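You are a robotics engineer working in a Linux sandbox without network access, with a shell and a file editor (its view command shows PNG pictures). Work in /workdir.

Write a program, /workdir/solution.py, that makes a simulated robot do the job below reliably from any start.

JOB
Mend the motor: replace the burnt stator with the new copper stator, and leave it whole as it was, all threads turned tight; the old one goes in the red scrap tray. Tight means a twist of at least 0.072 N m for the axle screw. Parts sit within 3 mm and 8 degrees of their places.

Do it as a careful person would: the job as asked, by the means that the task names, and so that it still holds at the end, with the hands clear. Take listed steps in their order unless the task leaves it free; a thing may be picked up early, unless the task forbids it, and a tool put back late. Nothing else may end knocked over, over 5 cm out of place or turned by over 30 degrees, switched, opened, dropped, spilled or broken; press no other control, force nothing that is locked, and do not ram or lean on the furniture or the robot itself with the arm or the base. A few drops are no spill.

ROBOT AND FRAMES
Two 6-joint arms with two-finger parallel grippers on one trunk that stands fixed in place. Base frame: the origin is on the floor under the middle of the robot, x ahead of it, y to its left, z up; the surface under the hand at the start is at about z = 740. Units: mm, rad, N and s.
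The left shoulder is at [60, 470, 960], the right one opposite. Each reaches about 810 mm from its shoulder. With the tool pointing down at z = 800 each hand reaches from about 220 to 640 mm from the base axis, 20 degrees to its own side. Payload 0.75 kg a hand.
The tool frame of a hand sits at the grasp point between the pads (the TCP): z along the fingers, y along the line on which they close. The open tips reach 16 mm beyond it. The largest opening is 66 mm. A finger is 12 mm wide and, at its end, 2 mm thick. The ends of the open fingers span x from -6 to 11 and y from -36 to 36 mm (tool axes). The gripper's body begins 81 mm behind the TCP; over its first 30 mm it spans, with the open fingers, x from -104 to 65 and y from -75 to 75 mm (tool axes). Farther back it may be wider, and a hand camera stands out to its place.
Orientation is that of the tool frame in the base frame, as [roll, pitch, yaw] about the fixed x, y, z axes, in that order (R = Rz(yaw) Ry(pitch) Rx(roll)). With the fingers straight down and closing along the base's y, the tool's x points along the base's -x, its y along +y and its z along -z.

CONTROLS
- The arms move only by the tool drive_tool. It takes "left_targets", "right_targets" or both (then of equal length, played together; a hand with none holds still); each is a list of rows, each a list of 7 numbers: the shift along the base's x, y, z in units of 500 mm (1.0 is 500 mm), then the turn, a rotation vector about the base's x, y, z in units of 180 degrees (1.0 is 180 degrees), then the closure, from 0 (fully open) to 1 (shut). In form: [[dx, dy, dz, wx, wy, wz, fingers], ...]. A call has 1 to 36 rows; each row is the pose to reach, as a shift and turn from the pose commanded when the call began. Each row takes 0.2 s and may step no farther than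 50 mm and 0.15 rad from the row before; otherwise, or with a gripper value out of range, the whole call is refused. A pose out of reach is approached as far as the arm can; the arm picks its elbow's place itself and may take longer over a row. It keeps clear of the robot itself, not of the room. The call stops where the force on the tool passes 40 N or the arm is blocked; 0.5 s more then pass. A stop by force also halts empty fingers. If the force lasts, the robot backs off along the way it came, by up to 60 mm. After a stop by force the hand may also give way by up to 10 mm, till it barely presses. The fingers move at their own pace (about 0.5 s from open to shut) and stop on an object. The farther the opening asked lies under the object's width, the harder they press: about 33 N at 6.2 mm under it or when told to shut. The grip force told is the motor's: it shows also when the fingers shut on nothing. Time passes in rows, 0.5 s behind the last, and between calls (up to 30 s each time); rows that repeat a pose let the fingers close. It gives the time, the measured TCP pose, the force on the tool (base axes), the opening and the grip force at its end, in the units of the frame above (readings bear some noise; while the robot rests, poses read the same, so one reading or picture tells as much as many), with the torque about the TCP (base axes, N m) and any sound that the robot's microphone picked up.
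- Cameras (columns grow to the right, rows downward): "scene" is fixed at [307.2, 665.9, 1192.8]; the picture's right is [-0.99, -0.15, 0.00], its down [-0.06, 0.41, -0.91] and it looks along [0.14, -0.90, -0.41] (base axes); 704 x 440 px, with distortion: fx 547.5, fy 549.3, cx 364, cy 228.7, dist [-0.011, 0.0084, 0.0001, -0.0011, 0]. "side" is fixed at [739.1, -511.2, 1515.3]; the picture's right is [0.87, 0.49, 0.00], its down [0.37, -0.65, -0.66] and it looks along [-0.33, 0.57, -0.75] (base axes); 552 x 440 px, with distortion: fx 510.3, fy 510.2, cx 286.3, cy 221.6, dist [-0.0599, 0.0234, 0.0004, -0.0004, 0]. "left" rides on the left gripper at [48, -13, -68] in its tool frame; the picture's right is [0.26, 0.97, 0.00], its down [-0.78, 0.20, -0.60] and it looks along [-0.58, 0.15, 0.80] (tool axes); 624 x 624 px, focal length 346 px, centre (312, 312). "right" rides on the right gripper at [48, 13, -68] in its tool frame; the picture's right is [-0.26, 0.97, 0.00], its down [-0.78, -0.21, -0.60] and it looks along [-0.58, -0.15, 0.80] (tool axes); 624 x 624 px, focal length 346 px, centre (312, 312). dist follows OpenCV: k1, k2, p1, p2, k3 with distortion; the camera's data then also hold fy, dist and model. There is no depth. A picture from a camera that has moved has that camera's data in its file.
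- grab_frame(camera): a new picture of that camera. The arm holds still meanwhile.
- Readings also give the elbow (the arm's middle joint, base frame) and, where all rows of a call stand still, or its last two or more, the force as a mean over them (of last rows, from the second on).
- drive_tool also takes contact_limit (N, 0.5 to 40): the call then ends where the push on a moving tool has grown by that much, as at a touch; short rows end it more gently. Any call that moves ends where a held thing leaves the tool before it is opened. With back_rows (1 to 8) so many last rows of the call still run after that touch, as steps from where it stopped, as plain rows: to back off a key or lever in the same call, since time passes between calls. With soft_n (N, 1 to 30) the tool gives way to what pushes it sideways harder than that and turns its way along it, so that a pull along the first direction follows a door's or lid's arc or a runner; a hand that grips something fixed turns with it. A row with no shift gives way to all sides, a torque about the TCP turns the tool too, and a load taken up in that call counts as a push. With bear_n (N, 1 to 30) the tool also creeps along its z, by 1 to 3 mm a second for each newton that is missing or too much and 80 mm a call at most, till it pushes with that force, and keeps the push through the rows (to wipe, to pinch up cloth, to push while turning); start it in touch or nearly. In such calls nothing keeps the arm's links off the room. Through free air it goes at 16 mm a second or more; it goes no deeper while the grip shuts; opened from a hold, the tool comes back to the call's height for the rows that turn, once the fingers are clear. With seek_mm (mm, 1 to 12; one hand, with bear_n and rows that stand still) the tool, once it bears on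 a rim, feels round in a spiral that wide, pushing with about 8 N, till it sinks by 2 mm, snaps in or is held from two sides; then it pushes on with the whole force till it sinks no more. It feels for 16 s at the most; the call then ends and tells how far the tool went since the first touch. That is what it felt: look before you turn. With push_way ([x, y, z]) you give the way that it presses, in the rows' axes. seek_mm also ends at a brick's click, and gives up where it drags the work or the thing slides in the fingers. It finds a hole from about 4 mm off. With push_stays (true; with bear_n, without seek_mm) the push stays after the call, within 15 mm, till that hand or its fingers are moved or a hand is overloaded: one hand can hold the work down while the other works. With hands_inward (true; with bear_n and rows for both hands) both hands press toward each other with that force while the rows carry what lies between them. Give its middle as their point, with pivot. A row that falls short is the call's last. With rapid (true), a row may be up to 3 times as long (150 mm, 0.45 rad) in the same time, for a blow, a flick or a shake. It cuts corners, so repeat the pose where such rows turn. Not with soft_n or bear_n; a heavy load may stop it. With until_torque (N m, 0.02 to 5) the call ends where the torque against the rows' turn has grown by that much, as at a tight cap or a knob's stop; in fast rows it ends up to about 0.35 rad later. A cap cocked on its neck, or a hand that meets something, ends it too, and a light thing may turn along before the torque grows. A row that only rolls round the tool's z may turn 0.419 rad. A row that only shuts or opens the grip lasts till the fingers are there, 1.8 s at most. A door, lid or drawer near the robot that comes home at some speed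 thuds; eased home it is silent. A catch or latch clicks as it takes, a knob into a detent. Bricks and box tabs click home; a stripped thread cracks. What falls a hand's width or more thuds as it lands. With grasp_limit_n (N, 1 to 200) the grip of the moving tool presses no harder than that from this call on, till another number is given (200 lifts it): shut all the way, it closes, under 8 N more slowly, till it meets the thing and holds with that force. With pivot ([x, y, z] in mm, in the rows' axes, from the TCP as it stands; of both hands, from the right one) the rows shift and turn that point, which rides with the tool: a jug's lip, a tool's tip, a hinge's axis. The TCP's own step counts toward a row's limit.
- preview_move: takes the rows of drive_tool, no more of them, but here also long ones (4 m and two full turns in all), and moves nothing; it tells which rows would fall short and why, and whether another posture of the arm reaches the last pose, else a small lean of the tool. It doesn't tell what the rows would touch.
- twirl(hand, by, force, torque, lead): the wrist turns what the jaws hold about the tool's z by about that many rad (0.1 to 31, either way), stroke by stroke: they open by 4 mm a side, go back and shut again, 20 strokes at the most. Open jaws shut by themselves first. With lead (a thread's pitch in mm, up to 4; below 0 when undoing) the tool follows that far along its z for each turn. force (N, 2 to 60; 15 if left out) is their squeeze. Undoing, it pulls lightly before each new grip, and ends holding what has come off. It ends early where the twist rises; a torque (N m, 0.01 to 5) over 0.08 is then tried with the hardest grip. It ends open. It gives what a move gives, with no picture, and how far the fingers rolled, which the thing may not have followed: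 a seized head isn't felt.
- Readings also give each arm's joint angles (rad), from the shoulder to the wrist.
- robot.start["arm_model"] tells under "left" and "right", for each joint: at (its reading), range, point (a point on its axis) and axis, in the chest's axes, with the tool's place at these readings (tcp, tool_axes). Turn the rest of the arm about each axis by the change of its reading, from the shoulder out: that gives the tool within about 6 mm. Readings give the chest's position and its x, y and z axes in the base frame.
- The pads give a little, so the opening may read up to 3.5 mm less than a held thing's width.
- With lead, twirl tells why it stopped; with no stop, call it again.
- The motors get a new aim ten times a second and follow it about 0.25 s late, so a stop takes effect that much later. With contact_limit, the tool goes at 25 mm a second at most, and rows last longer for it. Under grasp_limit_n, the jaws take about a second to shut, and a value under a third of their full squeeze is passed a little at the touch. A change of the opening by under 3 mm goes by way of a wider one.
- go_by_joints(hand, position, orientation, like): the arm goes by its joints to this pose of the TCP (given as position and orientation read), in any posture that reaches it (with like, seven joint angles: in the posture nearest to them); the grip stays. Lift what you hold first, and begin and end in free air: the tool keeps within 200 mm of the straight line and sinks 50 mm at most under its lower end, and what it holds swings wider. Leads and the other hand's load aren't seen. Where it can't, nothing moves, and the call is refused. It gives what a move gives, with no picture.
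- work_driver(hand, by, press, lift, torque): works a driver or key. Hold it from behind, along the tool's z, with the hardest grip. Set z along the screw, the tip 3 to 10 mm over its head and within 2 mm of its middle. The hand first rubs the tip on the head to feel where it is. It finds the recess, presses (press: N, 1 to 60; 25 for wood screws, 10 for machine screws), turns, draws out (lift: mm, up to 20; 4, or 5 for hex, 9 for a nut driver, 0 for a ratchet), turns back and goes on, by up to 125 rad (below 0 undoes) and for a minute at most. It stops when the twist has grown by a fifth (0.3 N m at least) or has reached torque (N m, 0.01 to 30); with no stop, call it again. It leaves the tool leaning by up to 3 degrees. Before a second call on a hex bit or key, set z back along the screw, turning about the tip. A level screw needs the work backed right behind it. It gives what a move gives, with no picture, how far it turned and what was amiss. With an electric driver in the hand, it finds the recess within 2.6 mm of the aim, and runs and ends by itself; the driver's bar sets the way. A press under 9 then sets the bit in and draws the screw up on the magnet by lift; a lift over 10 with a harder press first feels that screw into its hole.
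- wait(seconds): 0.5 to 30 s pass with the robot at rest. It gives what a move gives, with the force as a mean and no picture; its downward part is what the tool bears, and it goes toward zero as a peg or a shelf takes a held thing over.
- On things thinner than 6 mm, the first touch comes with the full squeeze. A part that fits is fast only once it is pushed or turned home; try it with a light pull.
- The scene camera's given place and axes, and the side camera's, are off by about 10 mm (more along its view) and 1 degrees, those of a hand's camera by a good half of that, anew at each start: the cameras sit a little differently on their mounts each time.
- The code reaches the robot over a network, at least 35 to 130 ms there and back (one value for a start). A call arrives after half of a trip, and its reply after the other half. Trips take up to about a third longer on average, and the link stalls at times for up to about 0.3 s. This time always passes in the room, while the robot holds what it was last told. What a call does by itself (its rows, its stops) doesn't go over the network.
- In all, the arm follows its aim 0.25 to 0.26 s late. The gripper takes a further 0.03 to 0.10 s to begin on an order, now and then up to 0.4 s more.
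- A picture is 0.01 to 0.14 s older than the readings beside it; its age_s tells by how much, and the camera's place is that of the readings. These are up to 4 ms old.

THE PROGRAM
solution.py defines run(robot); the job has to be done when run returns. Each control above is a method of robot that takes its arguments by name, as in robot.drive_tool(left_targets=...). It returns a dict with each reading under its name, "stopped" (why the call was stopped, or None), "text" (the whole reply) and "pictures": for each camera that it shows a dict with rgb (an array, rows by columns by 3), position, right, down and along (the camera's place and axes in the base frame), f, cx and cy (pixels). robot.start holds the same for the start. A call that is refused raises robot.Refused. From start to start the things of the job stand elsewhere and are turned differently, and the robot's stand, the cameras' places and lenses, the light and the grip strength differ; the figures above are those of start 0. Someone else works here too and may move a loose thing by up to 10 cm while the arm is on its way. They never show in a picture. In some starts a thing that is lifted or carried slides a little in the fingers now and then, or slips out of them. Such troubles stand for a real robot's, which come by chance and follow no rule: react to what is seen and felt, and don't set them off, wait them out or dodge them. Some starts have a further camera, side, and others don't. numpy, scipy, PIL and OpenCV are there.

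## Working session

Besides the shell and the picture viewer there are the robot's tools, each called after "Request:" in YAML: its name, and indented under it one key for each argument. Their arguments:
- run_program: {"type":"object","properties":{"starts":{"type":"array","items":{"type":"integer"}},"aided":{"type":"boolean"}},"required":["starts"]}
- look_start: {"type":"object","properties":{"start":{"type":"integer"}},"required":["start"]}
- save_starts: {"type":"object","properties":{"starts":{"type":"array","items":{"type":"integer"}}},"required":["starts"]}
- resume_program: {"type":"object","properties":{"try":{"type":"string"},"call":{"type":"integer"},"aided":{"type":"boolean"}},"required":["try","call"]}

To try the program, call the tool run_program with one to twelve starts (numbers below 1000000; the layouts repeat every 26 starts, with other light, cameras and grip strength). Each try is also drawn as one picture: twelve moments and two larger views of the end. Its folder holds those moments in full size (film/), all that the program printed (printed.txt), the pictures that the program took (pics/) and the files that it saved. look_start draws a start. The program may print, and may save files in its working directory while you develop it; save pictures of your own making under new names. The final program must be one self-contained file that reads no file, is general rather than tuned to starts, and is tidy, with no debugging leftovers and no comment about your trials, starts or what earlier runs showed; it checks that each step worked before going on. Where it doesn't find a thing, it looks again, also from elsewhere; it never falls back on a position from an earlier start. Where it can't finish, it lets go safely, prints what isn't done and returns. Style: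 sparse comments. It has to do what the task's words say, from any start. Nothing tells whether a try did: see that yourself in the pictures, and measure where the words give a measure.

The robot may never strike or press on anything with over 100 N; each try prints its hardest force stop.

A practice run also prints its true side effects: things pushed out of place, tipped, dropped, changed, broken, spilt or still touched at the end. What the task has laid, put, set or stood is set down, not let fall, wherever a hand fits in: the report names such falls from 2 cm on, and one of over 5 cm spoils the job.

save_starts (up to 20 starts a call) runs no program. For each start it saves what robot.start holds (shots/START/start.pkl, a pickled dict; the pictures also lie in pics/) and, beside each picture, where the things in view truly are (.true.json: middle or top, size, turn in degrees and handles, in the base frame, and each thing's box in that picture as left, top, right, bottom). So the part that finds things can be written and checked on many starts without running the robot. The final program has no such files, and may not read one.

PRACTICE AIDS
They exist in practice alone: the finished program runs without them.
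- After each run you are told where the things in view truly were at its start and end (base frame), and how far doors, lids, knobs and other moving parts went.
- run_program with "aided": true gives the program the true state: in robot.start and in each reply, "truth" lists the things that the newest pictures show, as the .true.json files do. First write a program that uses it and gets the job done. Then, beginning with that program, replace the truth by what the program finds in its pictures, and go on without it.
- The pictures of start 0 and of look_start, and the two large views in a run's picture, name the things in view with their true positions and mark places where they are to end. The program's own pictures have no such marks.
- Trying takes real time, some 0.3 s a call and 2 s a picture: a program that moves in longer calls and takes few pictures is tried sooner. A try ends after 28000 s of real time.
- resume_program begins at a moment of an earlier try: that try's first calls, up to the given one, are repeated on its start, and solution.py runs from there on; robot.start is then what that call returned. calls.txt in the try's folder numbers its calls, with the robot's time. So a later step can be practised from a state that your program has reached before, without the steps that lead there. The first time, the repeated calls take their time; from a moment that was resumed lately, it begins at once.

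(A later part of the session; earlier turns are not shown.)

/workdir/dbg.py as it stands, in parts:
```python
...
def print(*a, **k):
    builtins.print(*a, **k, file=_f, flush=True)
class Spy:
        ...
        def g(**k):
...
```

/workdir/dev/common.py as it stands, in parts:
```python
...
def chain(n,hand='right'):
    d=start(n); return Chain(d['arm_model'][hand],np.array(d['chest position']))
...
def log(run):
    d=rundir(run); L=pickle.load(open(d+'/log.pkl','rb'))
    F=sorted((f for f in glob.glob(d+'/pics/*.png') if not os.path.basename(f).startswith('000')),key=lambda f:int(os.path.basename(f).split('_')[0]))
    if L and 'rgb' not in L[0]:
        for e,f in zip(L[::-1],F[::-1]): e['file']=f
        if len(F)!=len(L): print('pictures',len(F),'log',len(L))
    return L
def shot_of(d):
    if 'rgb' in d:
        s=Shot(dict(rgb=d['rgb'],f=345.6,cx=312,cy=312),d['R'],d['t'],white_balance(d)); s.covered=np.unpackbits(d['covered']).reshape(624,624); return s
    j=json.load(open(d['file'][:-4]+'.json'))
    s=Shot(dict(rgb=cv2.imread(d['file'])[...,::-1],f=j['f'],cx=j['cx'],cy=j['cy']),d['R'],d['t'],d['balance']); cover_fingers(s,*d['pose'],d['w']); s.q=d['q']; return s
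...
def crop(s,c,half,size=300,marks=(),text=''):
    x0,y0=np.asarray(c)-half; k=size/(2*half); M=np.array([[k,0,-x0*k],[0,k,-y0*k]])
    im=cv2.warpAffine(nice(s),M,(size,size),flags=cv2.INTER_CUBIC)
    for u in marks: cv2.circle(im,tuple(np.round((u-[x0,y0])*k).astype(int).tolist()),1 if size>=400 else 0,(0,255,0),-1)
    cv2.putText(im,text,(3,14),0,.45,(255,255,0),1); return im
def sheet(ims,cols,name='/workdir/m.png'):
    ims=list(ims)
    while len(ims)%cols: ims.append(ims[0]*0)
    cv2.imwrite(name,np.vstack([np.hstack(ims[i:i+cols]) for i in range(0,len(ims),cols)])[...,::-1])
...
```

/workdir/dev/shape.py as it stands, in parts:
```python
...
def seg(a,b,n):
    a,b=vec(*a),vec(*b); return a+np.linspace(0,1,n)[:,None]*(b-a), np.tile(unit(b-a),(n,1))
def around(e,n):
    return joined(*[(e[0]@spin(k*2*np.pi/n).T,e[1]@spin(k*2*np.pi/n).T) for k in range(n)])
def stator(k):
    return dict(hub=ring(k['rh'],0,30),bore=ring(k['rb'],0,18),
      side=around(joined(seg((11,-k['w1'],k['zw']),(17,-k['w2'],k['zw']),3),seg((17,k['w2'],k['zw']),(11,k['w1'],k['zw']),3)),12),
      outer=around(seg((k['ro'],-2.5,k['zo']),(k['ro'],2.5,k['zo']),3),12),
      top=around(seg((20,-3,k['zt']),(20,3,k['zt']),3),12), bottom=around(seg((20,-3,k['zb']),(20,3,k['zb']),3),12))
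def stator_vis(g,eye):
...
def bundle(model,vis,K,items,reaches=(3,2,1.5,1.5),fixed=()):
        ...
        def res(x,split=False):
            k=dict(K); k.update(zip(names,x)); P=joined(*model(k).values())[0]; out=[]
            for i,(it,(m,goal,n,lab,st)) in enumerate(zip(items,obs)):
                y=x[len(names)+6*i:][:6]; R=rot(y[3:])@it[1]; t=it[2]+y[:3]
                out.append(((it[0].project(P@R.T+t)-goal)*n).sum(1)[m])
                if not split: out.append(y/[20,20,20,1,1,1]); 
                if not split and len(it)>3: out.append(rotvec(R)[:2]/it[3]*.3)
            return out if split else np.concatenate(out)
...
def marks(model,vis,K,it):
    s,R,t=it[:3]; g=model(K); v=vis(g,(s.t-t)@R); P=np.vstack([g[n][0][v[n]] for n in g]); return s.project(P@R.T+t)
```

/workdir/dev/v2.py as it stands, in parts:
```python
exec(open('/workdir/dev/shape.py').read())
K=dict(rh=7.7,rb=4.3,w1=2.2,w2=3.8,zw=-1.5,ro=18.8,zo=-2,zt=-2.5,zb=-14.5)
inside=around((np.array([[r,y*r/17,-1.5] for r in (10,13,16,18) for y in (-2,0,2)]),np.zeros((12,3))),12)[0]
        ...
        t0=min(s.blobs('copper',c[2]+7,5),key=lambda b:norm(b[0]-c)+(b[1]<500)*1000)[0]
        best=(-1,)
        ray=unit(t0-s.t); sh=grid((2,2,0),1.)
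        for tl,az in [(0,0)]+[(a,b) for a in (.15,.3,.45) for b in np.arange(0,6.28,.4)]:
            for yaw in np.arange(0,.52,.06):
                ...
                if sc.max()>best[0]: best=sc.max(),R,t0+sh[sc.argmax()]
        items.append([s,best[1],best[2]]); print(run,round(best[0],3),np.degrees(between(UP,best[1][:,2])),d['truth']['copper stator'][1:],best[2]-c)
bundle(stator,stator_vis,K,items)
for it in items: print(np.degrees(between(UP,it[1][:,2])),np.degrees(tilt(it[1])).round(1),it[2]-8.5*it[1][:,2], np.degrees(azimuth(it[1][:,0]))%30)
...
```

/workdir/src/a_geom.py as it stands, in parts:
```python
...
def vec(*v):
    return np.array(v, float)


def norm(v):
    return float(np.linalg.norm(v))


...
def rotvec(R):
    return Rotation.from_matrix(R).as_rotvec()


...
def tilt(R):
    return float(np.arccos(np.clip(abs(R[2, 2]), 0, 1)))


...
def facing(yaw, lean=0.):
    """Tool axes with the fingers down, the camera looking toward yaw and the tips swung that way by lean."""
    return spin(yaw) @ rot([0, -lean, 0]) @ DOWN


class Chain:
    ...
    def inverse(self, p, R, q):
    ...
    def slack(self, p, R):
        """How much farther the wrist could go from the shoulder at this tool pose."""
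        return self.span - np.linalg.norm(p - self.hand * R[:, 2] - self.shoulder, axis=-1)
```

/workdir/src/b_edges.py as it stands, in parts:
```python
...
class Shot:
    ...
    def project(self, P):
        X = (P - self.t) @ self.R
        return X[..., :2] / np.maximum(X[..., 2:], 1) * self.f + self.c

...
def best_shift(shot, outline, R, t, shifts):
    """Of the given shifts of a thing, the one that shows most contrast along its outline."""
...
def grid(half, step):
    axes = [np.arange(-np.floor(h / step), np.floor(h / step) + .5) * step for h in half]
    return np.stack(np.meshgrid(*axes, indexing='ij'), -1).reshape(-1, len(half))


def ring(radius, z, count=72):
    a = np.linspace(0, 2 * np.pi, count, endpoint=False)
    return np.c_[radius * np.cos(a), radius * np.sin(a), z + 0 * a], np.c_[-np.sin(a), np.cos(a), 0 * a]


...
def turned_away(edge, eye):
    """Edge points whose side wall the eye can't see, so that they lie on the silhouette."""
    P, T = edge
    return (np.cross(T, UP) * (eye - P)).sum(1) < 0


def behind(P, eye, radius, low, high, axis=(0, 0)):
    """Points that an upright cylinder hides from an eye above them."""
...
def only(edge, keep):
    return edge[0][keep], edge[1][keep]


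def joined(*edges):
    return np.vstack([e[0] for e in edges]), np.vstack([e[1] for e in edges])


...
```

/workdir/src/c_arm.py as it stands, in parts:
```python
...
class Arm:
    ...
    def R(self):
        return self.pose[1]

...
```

View /workdir/m.png

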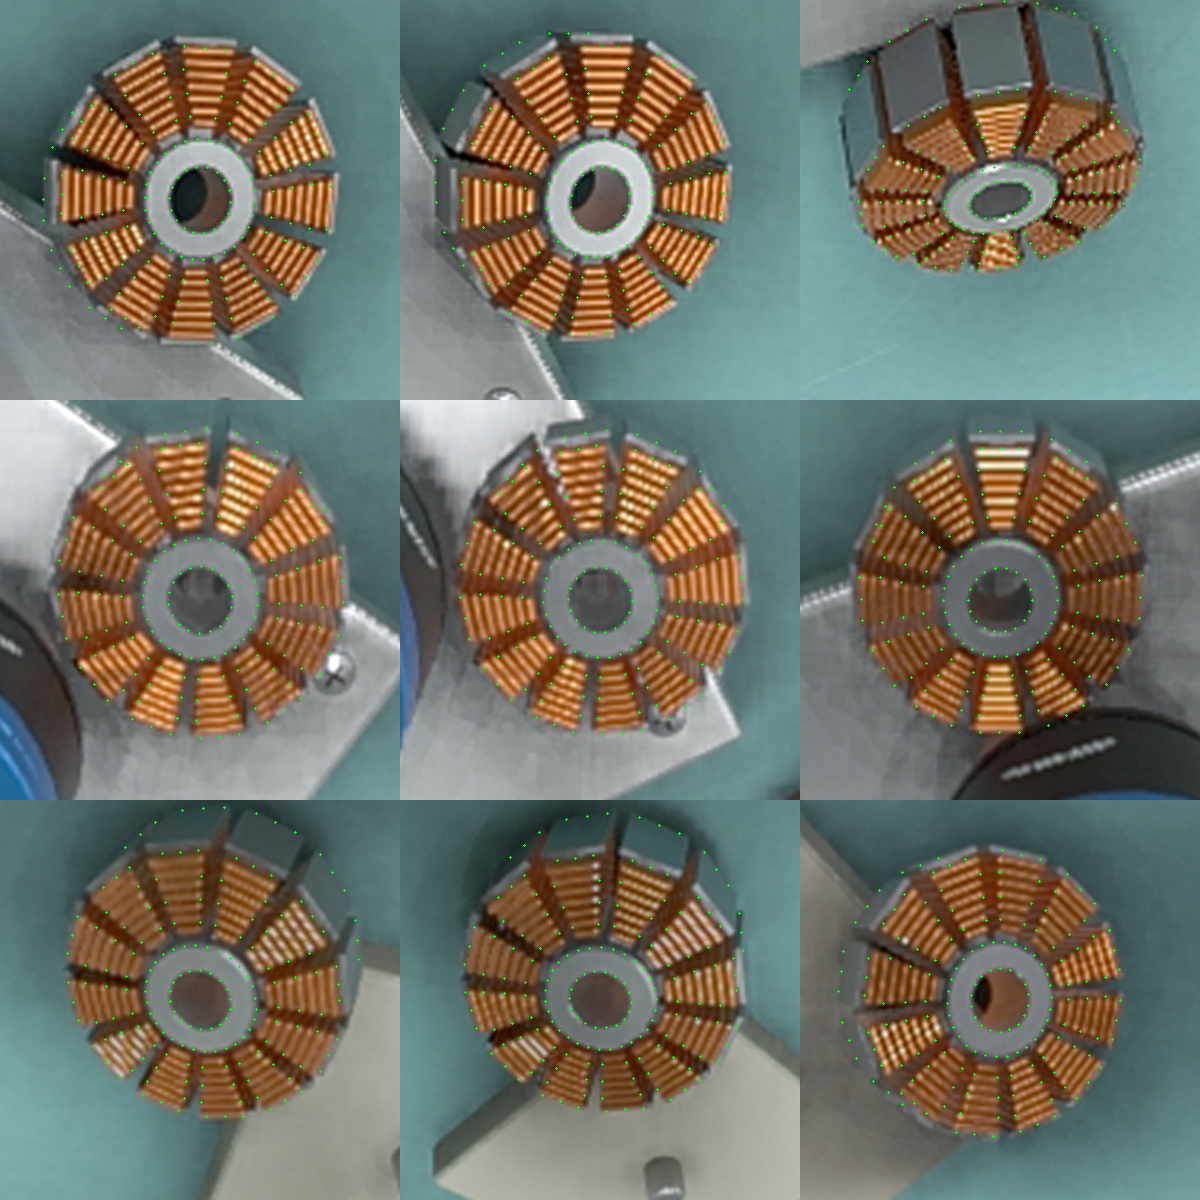

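```bash
cd /workdir; python3 - <<'EOF'
s=open('/workdir/dev/shape.py').read()
s=s.replace("top=around(seg((20,-3,k['zt']),(20,3,k['zt']),3),12), bottom=around(seg((20,-3,k['zb']),(20,3,k['zb']),3),12))","top=around(seg((k['rt'],-3,k['zt']),(k['rt'],3,k['zt']),3),12), bottom=around(seg((k['rt'],-3,k['zb']),(k['rt'],3,k['zb']),3),12))")
s=s.replace("if not split and len(it)>3: out.append(rotvec(R)[:2]/it[3]*.3)","if not split and len(it)>3: out.append(np.repeat(np.r_[(t[2]-it[3])/1.5,(tilt(R)-it[4])/.02 if it[4] else R[0,2]/.01,0 if it[4] else R[1,2]/.01]*.1,10))")
open('/workdir/dev/shape.py','w').write(s)
s=open('/workdir/dev/v2.py').read()
s=s.replace("K=dict(rh=7.7,rb=4.3,w1=2.2,w2=3.8,zw=-1.5,ro=18.8,zo=-2,zt=-2.5,zb=-14.5)","K=dict(rh=7.8,rb=4.3,w1=1.8,w2=3.1,zw=-.6,ro=18.4,zo=-2,zt=-1.5,zb=-15,rt=19.3)")
s=s.replace("in [(0,0)]+[(a,b) for a in (.15,.3,.45) for b in np.arange(0,6.28,.4)]","in ([(T,b) for b in np.arange(0,6.28,.2)] if T else [(0,0)])").replace("best=(-1,)","best=(-1,); T=np.radians(d['truth']['copper stator'][2])")
s=s.replace("items.append([s,best[1],best[2]]); print(","items.append([s,best[1],best[2],c[2]+8.5*np.cos(T)-(.5 if not T else 0),T]); (")
s=s.replace("bundle(stator,stator_vis,K,items)","bundle(stator,stator_vis,K,items,(3,2,2,1.5,1.5))")
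open('/workdir/dev/v2.py','w').write(s)
EOF
python3 dev/v2.py
cat > dev/v3.py <<'EOF'
exec(open('/workdir/dev/shape.py').read())
c=vec(473.68,-155.15,748.71)
for r in ('013','014','015'):
    for i,d in enumerate(log(r)): print(r,i,d['tag'],d['p']-c,[ (t['name'][:6],t['centre']) for t in d.get('truth') or [] if t['name'] in d['tag']])
EOF
python3 dev/v3.py
```

```text
{'rh': 7.81, 'rb': 4.33, 'w1': 1.87, 'w2': 3.16, 'zw': -0.55, 'ro': 18.93, 'zo': -0.42, 'zt': -0.79, 'zb': -15.91, 'rt': 19.1}
   hub n 630 mad 0.27 in 0.97 strength 38
   bore n 377 mad 0.24 in 1.00 strength 37
   side n 1502 mad 0.30 in 0.95 strength 40
   outer n 297 mad 0.18 in 0.95 strength 31
   top n 442 mad 0.32 in 0.80 strength 29
   bottom n 267 mad 0.41 in 0.73 strength 12
[ -2.93 -14.47   0.  ] 14.8 [-60.65  22.7    1.44] 0.6732849886399519
[ -8.72 -14.28   0.  ] 16.7 [-60.38  21.42  -0.39] 0.35256381594451247
[  0.72 -16.05   0.  ] 16.1 [-60.84  23.18   1.59] 0.5425044136033143
[-0.38 15.75  0.  ] 15.8 [61.4  46.87  5.25] 19.378093184745644
[ 0.11 15.74 -0.  ] 15.7 [61.   47.31  5.24] 19.439097241531133
[-0.38 15.54  0.  ] 15.5 [61.03 46.91  5.  ] 19.386903572765068
[ 0.16  0.2  -0.  ] 0.3 [-36.24  25.61   7.45] 10.579227794537722
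[-0.35 -2.39  0.  ] 2.4 [-35.58  24.94   7.05] 10.548360111410453
[-0.48  0.55  0.  ] 0.7 [-36.68  24.96   8.81] 10.697435607154029
[-0.46  0.1   0.  ] 0.5 [-40.    -2.14   8.78] 10.715384275602727
[-0.11 -0.32  0.  ] 0.3 [-39.81  -1.69   7.85] 10.716284150184034
[-0.45  0.19  0.  ] 0.5 [-39.69  -1.84   7.98] 10.902795171100506
[18.34  4.02 -0.  ] 18.8 [ -1.67 169.1    6.31] 7.711974905747709
[17.81  3.18 -0.  ] 18.1 [ -0.63 170.22   4.68] 7.391376218509162
[16.73  3.67 -0.  ] 17.1 [ -0.66 168.45   5.81] 7.528227585847541
[-22.06 -13.89   0.  ] 26.1 [-95.19 145.45   8.99] 11.132418758696062
[-20.87 -15.37   0.  ] 25.9 [-94.16 146.2    7.08] 11.50040312896598
[-21.36 -14.32   0.  ] 25.7 [-94.4  146.22   7.81] 10.946893286987004
[-1.41  0.38  0.  ] 1.5 [90.5  29.7  -0.28] 3.68612989708233
[ 0.24  1.15 -0.  ] 1.2 [90.52 30.84 -0.81] 3.845708902959769
[-1.4   0.08  0.  ] 1.4 [91.31 29.07 -0.46] 3.8991208727487274
013 0 screw [ -1.8   -2.86 115.36] []
013 1 screw2 [ -0.96  -1.1  105.92] []
013 2 screw3 [-0.46 -1.36 89.01] []
013 3 screw4 [-0.06 -1.95 88.22] []
013 4 rotor bell above [ 2.53  0.6  85.87] [('rotor ', [465.0, -150.0, 792.0])]
013 5 rotor bell at [ 3.17 -0.64 56.13] [('rotor ', [465.0, -150.0, 792.0])]
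013 6 rotor bell grip [ 3.26 -1.03 55.65] [('rotor ', [465.0, -151.0, 792.0])]
013 7 rotor bell up [  0.26  -2.88 105.64] [('rotor ', [462.0, -153.0, 842.0])]
013 8 rotor bell parked [-37.33  97.45  59.96] [('rotor ', [423.0, -50.0, 756.0])]
013 9 ball bearing above [ 2.86 -0.12 91.48] [('ball b', [465.0, -150.0, 798.0])]
013 10 ball bearing at [ 2.78 -0.08 60.11] [('ball b', [465.0, -150.0, 798.0])]
013 11 ball bearing grip [ 3.18 -0.7  59.79] [('ball b', [465.0, -150.0, 798.0])]
013 12 ball bearing up [  2.    -1.58 113.79] [('ball b', [464.0, -151.0, 852.0])]
013 13 ball bearing parked [-90.98  44.51  51.59] [('ball b', [370.0, -105.0, 745.0])]
013 14 burnt stator above [ 2.76  0.13 74.88] [('burnt ', [465.0, -150.0, 784.0])]
013 15 burnt stator at [ 3.    0.3  45.32] [('burnt ', [465.0, -150.0, 784.0])]
013 16 burnt stator grip [ 3.29 -0.9  43.42] [('burnt ', [465.0, -150.0, 784.0])]
013 17 burnt stator up [ 1.98 -2.09 93.39] [('burnt ', [463.0, -151.0, 834.0])]
014 0 up [  1.62  -1.49 100.82] []
014 1 bare [-30.23  31.23 141.48] []
014 2 bare2 [-67.76   1.59 104.45] []
014 3 over [ 2.91 -0.96 83.41] []
014 4 over [ 3.81 -0.96 82.41] []
014 5 over [ 1.41 -1.09 83.78] []
014 6 over [ 2.83  0.29 83.55] []
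014 7 over [ 3.1  -2.96 82.84] []
014 8 over [ 4.32 -0.73 82.26] []
014 9 over [ 1.11 -1.39 82.46] []
014 10 over [ 2.52  0.67 82.42] []
014 11 over [ 2.61 -2.51 83.48] []
014 12 over [ 4.81 -1.05 82.25] []
014 13 over [ 0.01 -1.   83.14] []
014 14 over [ 3.02  1.48 82.13] []
014 15 over [ 2.81 -3.25 84.45] []
014 16 seek [ 5.37 -0.57 58.65] []
015 0 ball bearing above [-90.36  45.69  52.98] [('ball b', [370.0, -105.0, 745.0])]
015 1 ball bearing at [-91.44  44.98   7.75] [('ball b', [370.0, -105.0, 745.0])]
015 2 ball bearing grip [-90.45  46.4    7.68] [('ball b', [371.0, -104.0, 746.0])]
015 3 ball bearing up [  3.45  -2.64 127.9 ] [('ball b', [465.0, -152.0, 866.0])]
015 4 ball bearing over [ 4.42  0.27 82.44] [('ball b', [466.0, -149.0, 820.0])]
015 5 ball bearing in [ 6.74 -0.16 73.85] [('ball b', [467.0, -150.0, 814.0])]
015 6 ball bearing left [ 6.7  -2.05 97.35] [('ball b', [467.0, -149.0, 813.0])]
015 7 rotor bell above [-37.9   98.92  63.5 ] [('rotor ', [422.0, -50.0, 756.0])]
015 8 rotor bell at [-37.13  99.42  18.45] [('rotor ', [422.0, -50.0, 756.0])]
015 9 rotor bell grip [-36.53  99.32  18.46] [('rotor ', [423.0, -51.0, 756.0])]
015 10 rotor bell up [  4.83  -3.98 126.59] [('rotor ', [465.0, -153.0, 864.0])]
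015 11 rotor bell over [ 4.2  -1.81 66.23] [('rotor ', [465.0, -151.0, 803.0])]
015 12 rotor bell in [ 4.85 -0.95 54.75] [('rotor ', [465.0, -150.0, 792.0])]
015 13 rotor bell left [ 5.68 -2.93 91.93] [('rotor ', [465.0, -150.0, 792.0])]
```

```bash
cd /workdir; cat > dev/v3.py <<'EOF'
exec(open('/workdir/dev/shape.py').read())
c=vec(473.68,-155.15,748.71)
A,B,C=log('013'),log('015'),log('014')
def moved(e,d): return e[0]+d,e[1]
def bell(k):
    h=ring(k['rh'],0,12); return dict(rim=ring(k['r'],0,72),near=ring(k['rn'],0,36),holes=around(moved(h,[0,k['d'],0]),6),farholes=around(moved(ring(k['rf'],0,12),[0,k['d'],0]),6),band=ring(k['rb'],k['zb'],48),foot=ring(k['rb'],-32,48))
def bell_vis(g,eye):
    hid=lambda e: behind(e[0],eye,10,0,9)|behind(e[0],eye,6,9,19)
    return dict(rim=turned_away(g['rim'],eye)&~hid(g['rim']),near=~turned_away(g['near'],eye),holes=~turned_away(g['holes'],eye)&~hid(g['holes']),farholes=turned_away(g['farholes'],eye)&~hid(g['farholes']),band=~turned_away(g['band'],eye),foot=~turned_away(g['foot'],eye))
K=dict(r=24.05,rn=23.6,rh=4.6,rf=4.6,d=15,rb=24.3,zb=-9)
items=[[shot_of(A[i]),np.eye(3),c+[0,0,58],c[2]+58,0] for i in (0,1,2,3,4,5,6)]+[[shot_of(B[i]),np.eye(3),c+[0,0,58],c[2]+58,0] for i in (12,13)]+[[shot_of(B[i]),np.eye(3),c+[-40.5,100,21],c[2]+21,0] for i in (7,8)]
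for it in items:
    out=lambda eye:(lambda g:(lambda v:joined(*[only(g[n],v[n]) for n in ('rim','holes')]))(bell_vis(g,eye)))(bell(K))
    it[2]=best_shift(it[0],out,it[1],it[2],grid((5,5,0),.5))[0]
bundle(bell,bell_vis,K,items,(6,4,3,2,1.5))
for it in items: print(np.degrees(rotvec(it[1])),it[2]-c)
ims=[crop(it[0],it[0].project(it[2]-[0,0,5]),34*346/norm(it[2]-it[0].t),420,marks(bell,bell_vis,K,it)) for it in [items[i] for i in (4,5,10)]]
def bearing(k):
    return dict(rim=ring(k['r'],k['z'],40),out=ring(k['ro'],k['zr'],36),inn=ring(k['ri'],k['zr'],30),bore=ring(k['rb'],0,20),foot=ring(k['r'],k['zf'],40))
def bearing_vis(g,eye):
    v={n:np.ones(len(e[0]),bool) for n,e in g.items()}; v['rim']=turned_away(g['rim'],eye); v['foot']=~turned_away(g['foot'],eye); return v
K=dict(r=10.5,z=-.5,ro=8.6,ri=6.5,zr=-.2,rb=4.3,zf=-10.5)
items=[[shot_of(A[i]),np.eye(3),c+[0,0,53],c[2]+53,0] for i in (9,10,11)]+[[shot_of(A[12]),np.eye(3),c+[-1.2,-.9,107],c[2]+107,0],[shot_of(B[3]),np.eye(3),c+[0,-2.6,121],c[2]+121,0],[shot_of(B[4]),np.eye(3),c+[1,.3,75.5],c[2]+75.5,0]]+[[shot_of(d),np.eye(3),c+[-94,45.5,.7],c[2]+.7,0] for d in (A[13],B[0],B[1])]
for it in items:
    it[2]=best_shift(it[0],lambda eye:joined(bearing(K)['out'],bearing(K)['inn']),it[1],it[2],grid((4,4,0),.3))[0]
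bundle(bearing,bearing_vis,K,items,(4,3,2,1.5))
for it in items: print(np.degrees(rotvec(it[1])),it[2]-c)
ims+=[crop(it[0],it[0].project(it[2]-[0,0,3]),16*346/norm(it[2]-it[0].t),420,marks(bearing,bearing_vis,K,it)) for it in [items[i] for i in (1,3,7)]]
ims+=[crop(shot_of(d),(312,h),w,420) for d,h,w in ((C[1],250,120),(C[2],330,120),(C[3],290,140))]
sheet(ims,3)
EOF
python3 dev/v3.py
```

```text
{'r': 23.79, 'rn': 23.86, 'rh': 4.56, 'rf': 4.72, 'd': 14.69, 'rb': 23.84, 'zb': -9.11}
   rim n 391 mad 0.13 in 0.98 strength 39
   near n 107 mad 0.15 in 0.93 strength 19
   holes n 234 mad 0.16 in 0.98 strength 31
   farholes n 270 mad 0.38 in 0.79 strength 14
   band n 148 mad 0.25 in 0.93 strength 27
   foot n 145 mad 0.28 in 0.86 strength 42
[ 0.57 -0.43 -0.42] [ 0.49  0.59 60.24]
[ 0.6  -0.44 -0.42] [ 0.79  0.45 60.24]
[ 0.66 -0.37 -0.39] [ 0.75  0.12 59.85]
[ 0.72 -0.36 -0.55] [ 0.68  0.36 59.86]
[ 0.3   0.31 -0.5 ] [-0.76 -0.24 59.55]
[ 0.16  0.34 -0.42] [-0.84 -0.14 58.97]
[-0.33  0.07 -0.53] [-0.88 -0.76 58.81]
[ 0.23  0.13 -1.35] [-0.63 -0.7  58.84]
[ 0.56  0.36 -1.18] [-0.64 -0.62 59.28]
[ 0.15 -0.06 -0.7 ] [-42.57  99.9   23.38]
[-0.08 -0.03 -0.88] [-42.44  99.53  22.41]
{'r': 11.08, 'z': -0.54, 'ro': 8.8, 'ri': 6.24, 'zr': -0.23, 'rb': 4.41, 'zf': -10.32}
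   rim n 169 mad 0.28 in 0.92 strength 32
   out n 295 mad 0.24 in 0.89 strength 37
   inn n 246 mad 0.41 in 0.86 strength 32
   bore n 170 mad 0.30 in 0.85 strength 24
   foot n 132 mad 0.17 in 0.87 strength 17
[-0.03 -0.5   1.07] [-0.37 -0.98 53.52]
[ 0.1  -0.2  14.01] [-0.09 -1.02 52.89]
[0.23 0.   5.28] [ 0.63 -0.75 53.38]
[-0.34  0.54  7.49] [ -0.11  -1.81 106.53]
[-0.45 -0.46 -8.56] [  1.07  -2.82 120.33]
[ 0.    0.62 10.03] [ 1.42  0.24 75.98]
[0.03 0.06 7.61] [-93.76  45.58   0.19]
[-0.    0.26 12.77] [-93.74  45.88   0.18]
[ 0.09  0.02 -1.53] [-94.1   45.53   1.09]
```

View /workdir/m.png

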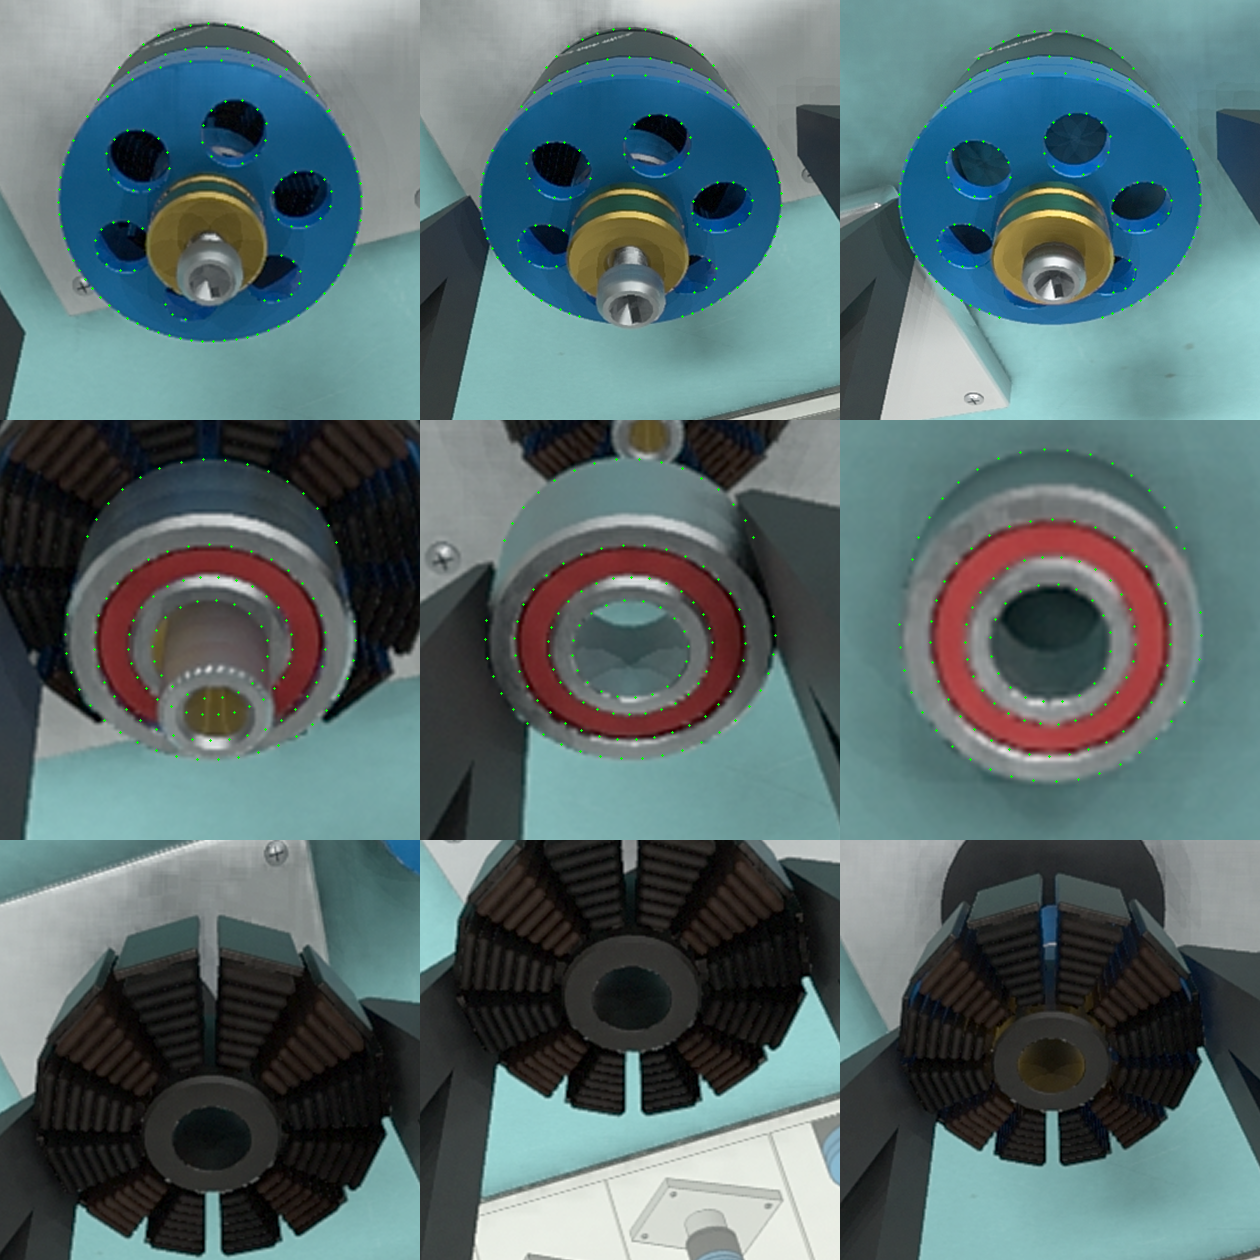

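```bash
cd /workdir; for r in 016 017 018 019; do echo == $r; grep -v "^snap" runs/${r}_start1/out.txt | cut -c1-210 | head -42; done; cat > dev/r2.py <<'EOF'
exec(open('/workdir/dev/common.py').read())
c=chain(1)
for lean in (0,.1,.2,.3,.4,.5,.6,.7):
    R=facing(.7,lean); best=None
    for d in range(500,760,2):
        p=np.r_[c.shoulder[:2]+d*vec(np.cos(.7),np.sin(.7)),750]-R@vec(3,0,10)
        if c.slack(p,R)<5: why='span';break
        q=c.inverse(p,R,c.at)
        if q[1]>1.19: why='j2';break
    print(lean,d,why,q,round(c.slack(p,R)))
EOF
python3 dev/r2.py
```

```text
== 016
   land False 6 miss [ 3.68 -3.79  3.51] [ 0.04 -0.2  -0.73] sag [ 16.   4.   3.   6. -11.  -6.] 9.7s
0 w 14.6 5.4 miss [ 5.77 -6.99  3.78] 259.2
     T [0.1  6.05] [0.09 7.51] miss [0.08 1.61 2.81]
1 w 0.0 17.5 miss [-5.91  9.03 -1.15] 273.4
     T [0.04 0.85] [0.05 5.92] miss [-7.69 11.67 -0.95]
2 w 19.0 6.4 miss [-3.31  7.49  1.29] 287.8
  #220 drive_tool {} stopped in row 3 (right hand): the held thing left the tool; the commanded pose is now the measured one ['stopped in row 3 (right hand): the held thing left the tool; the commanded pose is 
     T [ 0.04 -4.25] [ 0.01 22.7 ] miss [-7.34 12.21 -3.84]
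3 w 0.0 18.1 miss [ 3.95 -6.45 -0.45] 302.0
     T [0.   3.61] [ 0.03 20.01] miss [ 2.14 -3.59 -1.35]
4 w 0.0 26.2 miss [-1.11 -0.8   0.89] 316.2
     T [0.04 0.61] [-0.01 23.74] miss [-4.03  1.73 -2.49]
5 w 0.0 18.3 miss [-1.83 -0.32 -0.86] 330.3
     T [-0.01 -2.39] [ 0.01 24.69] miss [-6.52  6.16 -1.53]
6 w 0.2 20.5 miss [-2.81  2.01 -0.16] 344.1
     T [-0.01 -2.27] [ 0.03 17.52] miss [-6.21  6.48 -1.61]
7 w 0.0 24.0 miss [-2.41  1.83 -0.13] 357.8
     T [0.05 0.94] [ 0.03 19.44] miss [-6.71  7.38 -1.22]
8 w 0.0 19.4 miss [-2.21  1.32 -0.64] 371.8
     T [0.07 4.07] [ 0.   22.09] miss [-5.31  5.68 -0.37]
SAVED seated call 280
force 8 w 0.0 18.3 miss [-2.21  2.42 -0.14]
      0.03 [ 0.02 10.83]
      0.06 [-0.01 10.08]
      0.1 [0.01 6.74]
      0.15 [-0.02  3.3 ]
      0.2 [0.   6.45]
      0.3 [-0.01  0.15]
      0.5 [0.02 5.98]
      0.8 [ 0.  -2.1]
force 12 w 0.0 19.0 miss [-3.52  1.53 -0.95]
      0.03 [ 0.03 13.47]
      0.06 [-0.03  7.19]
      0.1 [-0.02 10.81]
      0.15 [ 0.   12.35]
      0.2 [-0.03  3.44]
      0.3 [0.01 1.73]
      0.5 [-0.02  1.4 ]
      0.8 [-0.07 -0.99]
force 18 w 0.5 0.0 miss [-2.81  2.34  0.98]
      0.03 [ 0.02 12.28]
      0.06 [0.01 5.77]
== 017
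   land True 3 miss [-0.02 -0.4  -0.2 ] [-0.21 -0.05 -0.02] sag [  0. -21.  -7.   1.   2.  -1.] 4.8s
0 w 8.0 11.7 miss [-0.22 -0.32 -0.13] 126.1
     T [0.04 1.42] [-0.01  4.73] miss [ 0.18 -1.23  0.28]
1 w 8.3 12.4 miss [-0.22 -0.52  0.58] 139.8
     T [0.05 4.1 ] [0.04 9.05] miss [ 0.67 -0.84  0.17]
2 w 8.2 12.7 miss [-0.11 -0.42  0.78] 153.6
     T [0.03 6.11] [-0.03  2.42] miss [ 0.58 -1.22  0.4 ]
3 w 8.2 12.1 miss [ 0.18 -0.42  0.48] 167.4
     T [0.05 6.15] [0.02 5.64] miss [ 0.57 -0.93  0.29]
4 w 8.4 12.5 miss [ 0.28 -0.12  0.68] 181.1
     T [0.03 3.2 ] [-0.01  1.74] miss [ 0.78 -0.51  0.6 ]
5 w 8.0 14.3 miss [ 0.37 -0.33  0.18] 194.9
     T [0.06 5.11] [0.01 0.64] miss [ 0.68 -0.92 -0.11]
6 w 8.0 17.0 miss [-0.02 -0.62  0.18] 208.6
     T [0.03 3.74] [0.03 3.95] miss [ 1.27 -0.33  0.29]
7 w 7.4 14.9 miss [-0.32 -0.83 -0.13] 222.4
  #147 drive_tool {} stopped in row 7 (right hand): the held thing left the tool; the commanded pose is now the measured one ['stopped in row 7 (right hand): the held thing left the tool; the commanded pose is 
     T [-0.06  0.37] [ 0.03 10.4 ] miss [2.27 1.   1.94]
8 w 8.1 13.2 miss [ 0.18 -0.42  1.49] 236.7
  #156 drive_tool {} stopped in row 4 (right hand): the held thing left the tool; the commanded pose is now the measured one ['stopped in row 4 (right hand): the held thing left the tool; the commanded pose is 
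     T [ 0.04 -0.02] [0.03 3.02] miss [-0.61  1.46  2.64]
SAVED seated call 162
force 8 w 0.0 19.1 miss [0.18 0.57 2.17]
      0.03 [0.03 7.3 ]
      0.06 [0.04 4.46]
      0.1 [0.05 6.4 ]
      0.15 [-0.01  0.69]
      0.2 [0.08 3.66]
      0.3 [0.07 6.53]
      0.5 [-0.01  4.6 ]
      0.8 [0.06 2.61]
force 12 w 0.0 20.7 miss [ 1.27 -0.35  1.89]
      0.03 [0.   2.66]
      0.06 [0.02 2.14]
      0.1 [0.08 5.21]
      0.15 [0.06 4.44]
      0.2 [0.   1.43]
      0.3 [0.05 7.4 ]
      0.5 [0.04 0.13]
      0.8 [-0.01  4.79]
force 18 w 1.2 0.1 miss [ 1.47 -0.34  2.2 ]
      0.03 [0.05 3.9 ]
== 018
   land True 3 miss [0.24 0.33 0.48] [-0.07  0.07 -0.09] sag [  2. -20.  -6.  -2.  -2.   1.] 4.9s
down 1 [-0.08 -0.26 -1.82] [8.6, 7.2, -2.4]
down 2 [ 0.81  0.66 -2.09] [-4.6, -3.8, 2.1]
down 3 [ 0.32  0.48 -2.08] [-6.4, -5.6, 2.2]
down 4 [ 0.23  0.37 -1.99] [-0.7, -1.1, 6.5]
down 5 [ 0.22  0.38 -2.08] [-1.6, -1.4, 10.4]
[array([0.08, 4.07]), array([0.05, 2.1 ]), array([0.04, 1.12]), array([0.05, 1.12]), array([0.07, 1.12])]
w 7.8 32.7 [ 0.62  0.07 -2.08]
  0.07 [0.06 5.92] [ 0.52  0.17 -2.08] 7.9 -2.0 -91.0
  0.14 [0.09 6.7 ] [ 0.52  0.37 -2.08] 7.9 -6.0 -91.0
  0.21 [0.08 7.78] [ 0.41  0.48 -2.07] 7.9 -10.0 -91.0
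  0.28 [0.08 4.71] [ 0.41  0.57 -2.08] 7.8 -14.0 -92.0
  0.35 [0.13 9.42] [ 0.51  0.37 -2.18] 7.8 -17.0 -92.0
  0.42 [0.07 6.95] [ 0.51  0.58 -2.17] 7.8 -21.0 -92.0
  0.49 [0.1  6.88] [ 0.6   0.79 -2.25] 7.8 -24.0 -92.0
  0.56 [ 0.06 -0.  ] [ 0.7   0.88 -2.16] 7.9 -27.0 -93.0
  0.63 [0.04 6.57] [ 0.8   0.99 -2.15] 7.9 -29.0 -93.0
  0.70 [0.06 3.29] [ 0.9   1.09 -2.15] 7.9 -32.0 -93.0
  0.77 [0.02 4.04] [ 1.    1.19 -2.14] 7.9 -35.0 -93.0
  0.84 [0.02 3.88] [ 1.1   1.28 -2.16] 7.9 -38.0 -93.0
  0.91 [0.09 9.7 ] [ 1.1   1.38 -2.16] 7.9 -41.0 -93.0
  0.98 [0.03 7.47] [ 1.21  1.48 -2.16] 7.9 -45.0 -94.0
  1.05 [0.1  4.34] [ 1.31  1.5  -2.15] 7.9 -48.0 -94.0
  1.12 [0.03 1.66] [ 1.41  1.59 -2.15] 7.9 -51.0 -94.0
  1.19 [0.08 8.38] [ 1.5   1.59 -2.14] 7.9 -53.0 -94.0
  1.26 [0.09 5.33] [ 1.7   1.71 -2.12] 7.8 -56.0 -94.0
  1.33 [0.05 3.89] [ 1.8   1.6  -2.13] 7.8 -57.0 -94.0
  1.40 [0.09 7.08] [ 1.9   1.5  -2.12] 8.0 -58.0 -94.0
  1.47 [0.06 5.68] [ 2.1   1.3  -2.12] 8.0 -59.0 -95.0
  1.54 [0.06 1.45] [ 2.19  1.21 -2.11] 8.0 -60.0 -95.0
  1.61 [0.1  8.56] [ 2.39  0.98 -2.13] 7.6 -61.0 -95.0
  1.68 [0.02 5.89] [ 2.49  0.77 -1.94] 7.5 -61.0 -95.0
== 019
   land True 2 miss [ 0.01 -0.14  0.4 ] [ 0.12 -0.16  0.17] sag [  1. -20.  -7.   2.   2.   3.] 3.2s
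start (1.0, -90.0, 811.0) [ 0.79 -0.14 -1.9 ] -1.504944125405131
  #172 drive_tool {'until_torque': 0.03} stopped in row 6 (right hand): the torque grew by the amount asked; the commanded pose is now the measured one ['stopped in row 6 (right hand): the torque grew by the am
T 0.03 0.05 rolled 13 (1.0, -90.0, 811.0) (-12.0, -90.0, 811.0) [ 0.79 -0.3  -1.88] 7.9 -0.01
   land True 4 miss [-0.39  0.06 -0.53] [-0.    0.03  0.12] sag [  1. -19. -10.   1.   4.   2.] 6.6s
  #184 drive_tool {'until_torque': 0.05} stopped in row 3 (right hand): the torque grew by the amount asked; the commanded pose is now the measured one ['stopped in row 3 (right hand): the torque grew by the am
T 0.05 0.05 rolled 5 (-12.0, -90.0, 811.0) (-17.0, -90.0, 811.0) [ 0.59 -0.8  -2.07] 8.0 -0.09
   land True 3 miss [-0.39 -0.56 -0.94] [-0.1   0.17  0.17] sag [  1. -20.  -7.   1.  -1.   4.] 4.8s
  #195 drive_tool {'until_torque': 0.07} stopped in row 8 (right hand): the torque grew by the amount asked; the commanded pose is now the measured one ['stopped in row 8 (right hand): the torque grew by the am
T 0.07 0.05 rolled 19 (-17.0, -90.0, 811.0) (-32.0, -91.0, 811.0) [ 0.89 -0.67 -1.94] 7.8 -0.05
   land True 3 miss [ 0.21 -0.57 -0.04] [-0.07  0.12  0.05] sag [  2. -23.  -2.   2.  -4.   3.] 4.8s
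T 0.09 0.05 rolled 51 (-32.0, -91.0, 811.0) (-55.0, -91.0, 811.0) [ 1.88  1.46 -1.99] 7.7 0.02
   land True 1 miss [-0.19 -0.45  0.08] [-0.05 -0.    0.06] sag [  0. -20.  -9.   2.   2.  -0.] 1.6s
T 0.09 0.15 rolled 50 (-55.0, -91.0, 811.0) (-58.0, -92.0, 811.0) [ 2.19  1.84 -2.12] 7.9 0.07
   land True 1 miss [ 0.41 -0.56 -0.43] [-0.01  0.03  0.23] sag [  1. -22.  -7.   1.   2.   3.] 1.6s
T 0.12 0.15 rolled 51 (-58.0, -92.0, 811.0) (-61.0, -92.0, 811.0) [ 1.69 -0.14 -2.08] 8.2 0.09
   land True 1 miss [ 0.02 -0.16  0.96] [0.01 0.11 0.05] sag [  1. -20.  -5.  -0.  -1.   1.] 1.6s
  #232 twirl {'hand': 'right', 'by': 2, 'force': 33, 'torque': 0.1, 'lead': 0.8} None ['fingers rolled: 2.007', 'strokes: 2']
twirl 0.1 (-62.0, -92.0, 811.0) [ 1.59 -2.1  -2.15] 334.7
   land True 1 miss [ 0.21 -0.45  0.57] [-0.08  0.04  0.11] sag [  1. -21.  -6.   2.  -1.   1.] 1.6s
  #241 twirl {'hand': 'right', 'by': 2, 'force': 33, 'torque': 0.15, 'lead': 0.8} None ['fingers rolled: 2.007', 'strokes: 4']
twirl 0.15 (-62.0, -92.0, 811.0) [ 0.55 -3.52 -1.73] 374.5
   land True 1 miss [ 0.41 -0.47  0.86] [-0.09  0.17 -0.07] sag [  1. -22.  -3.   1.  -4.  -1.] 1.6s
0 594 j2 [ 0.7   1.21  0.54 -0.    1.4  -0.  ] 9
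0.1 614 j2 [ 0.7   1.2   0.55 -0.    1.29 -0.  ] 10
0.2 634 j2 [ 0.7   1.2   0.57 -0.    1.18 -0.  ] 11
0.3 654 j2 [ 0.7   1.2   0.57 -0.    1.07 -0.  ] 11
0.4 672 j2 [ 0.7   1.2   0.6  -0.    0.94 -0.  ] 13
0.5 688 j2 [ 0.7   1.19  0.64 -0.    0.8  -0.  ] 15
0.6 704 j2 [ 0.7   1.2   0.67 -0.    0.67 -0.  ] 17
0.7 716 j2 [ 0.7   1.2   0.72 -0.    0.53 -0.  ] 21
```

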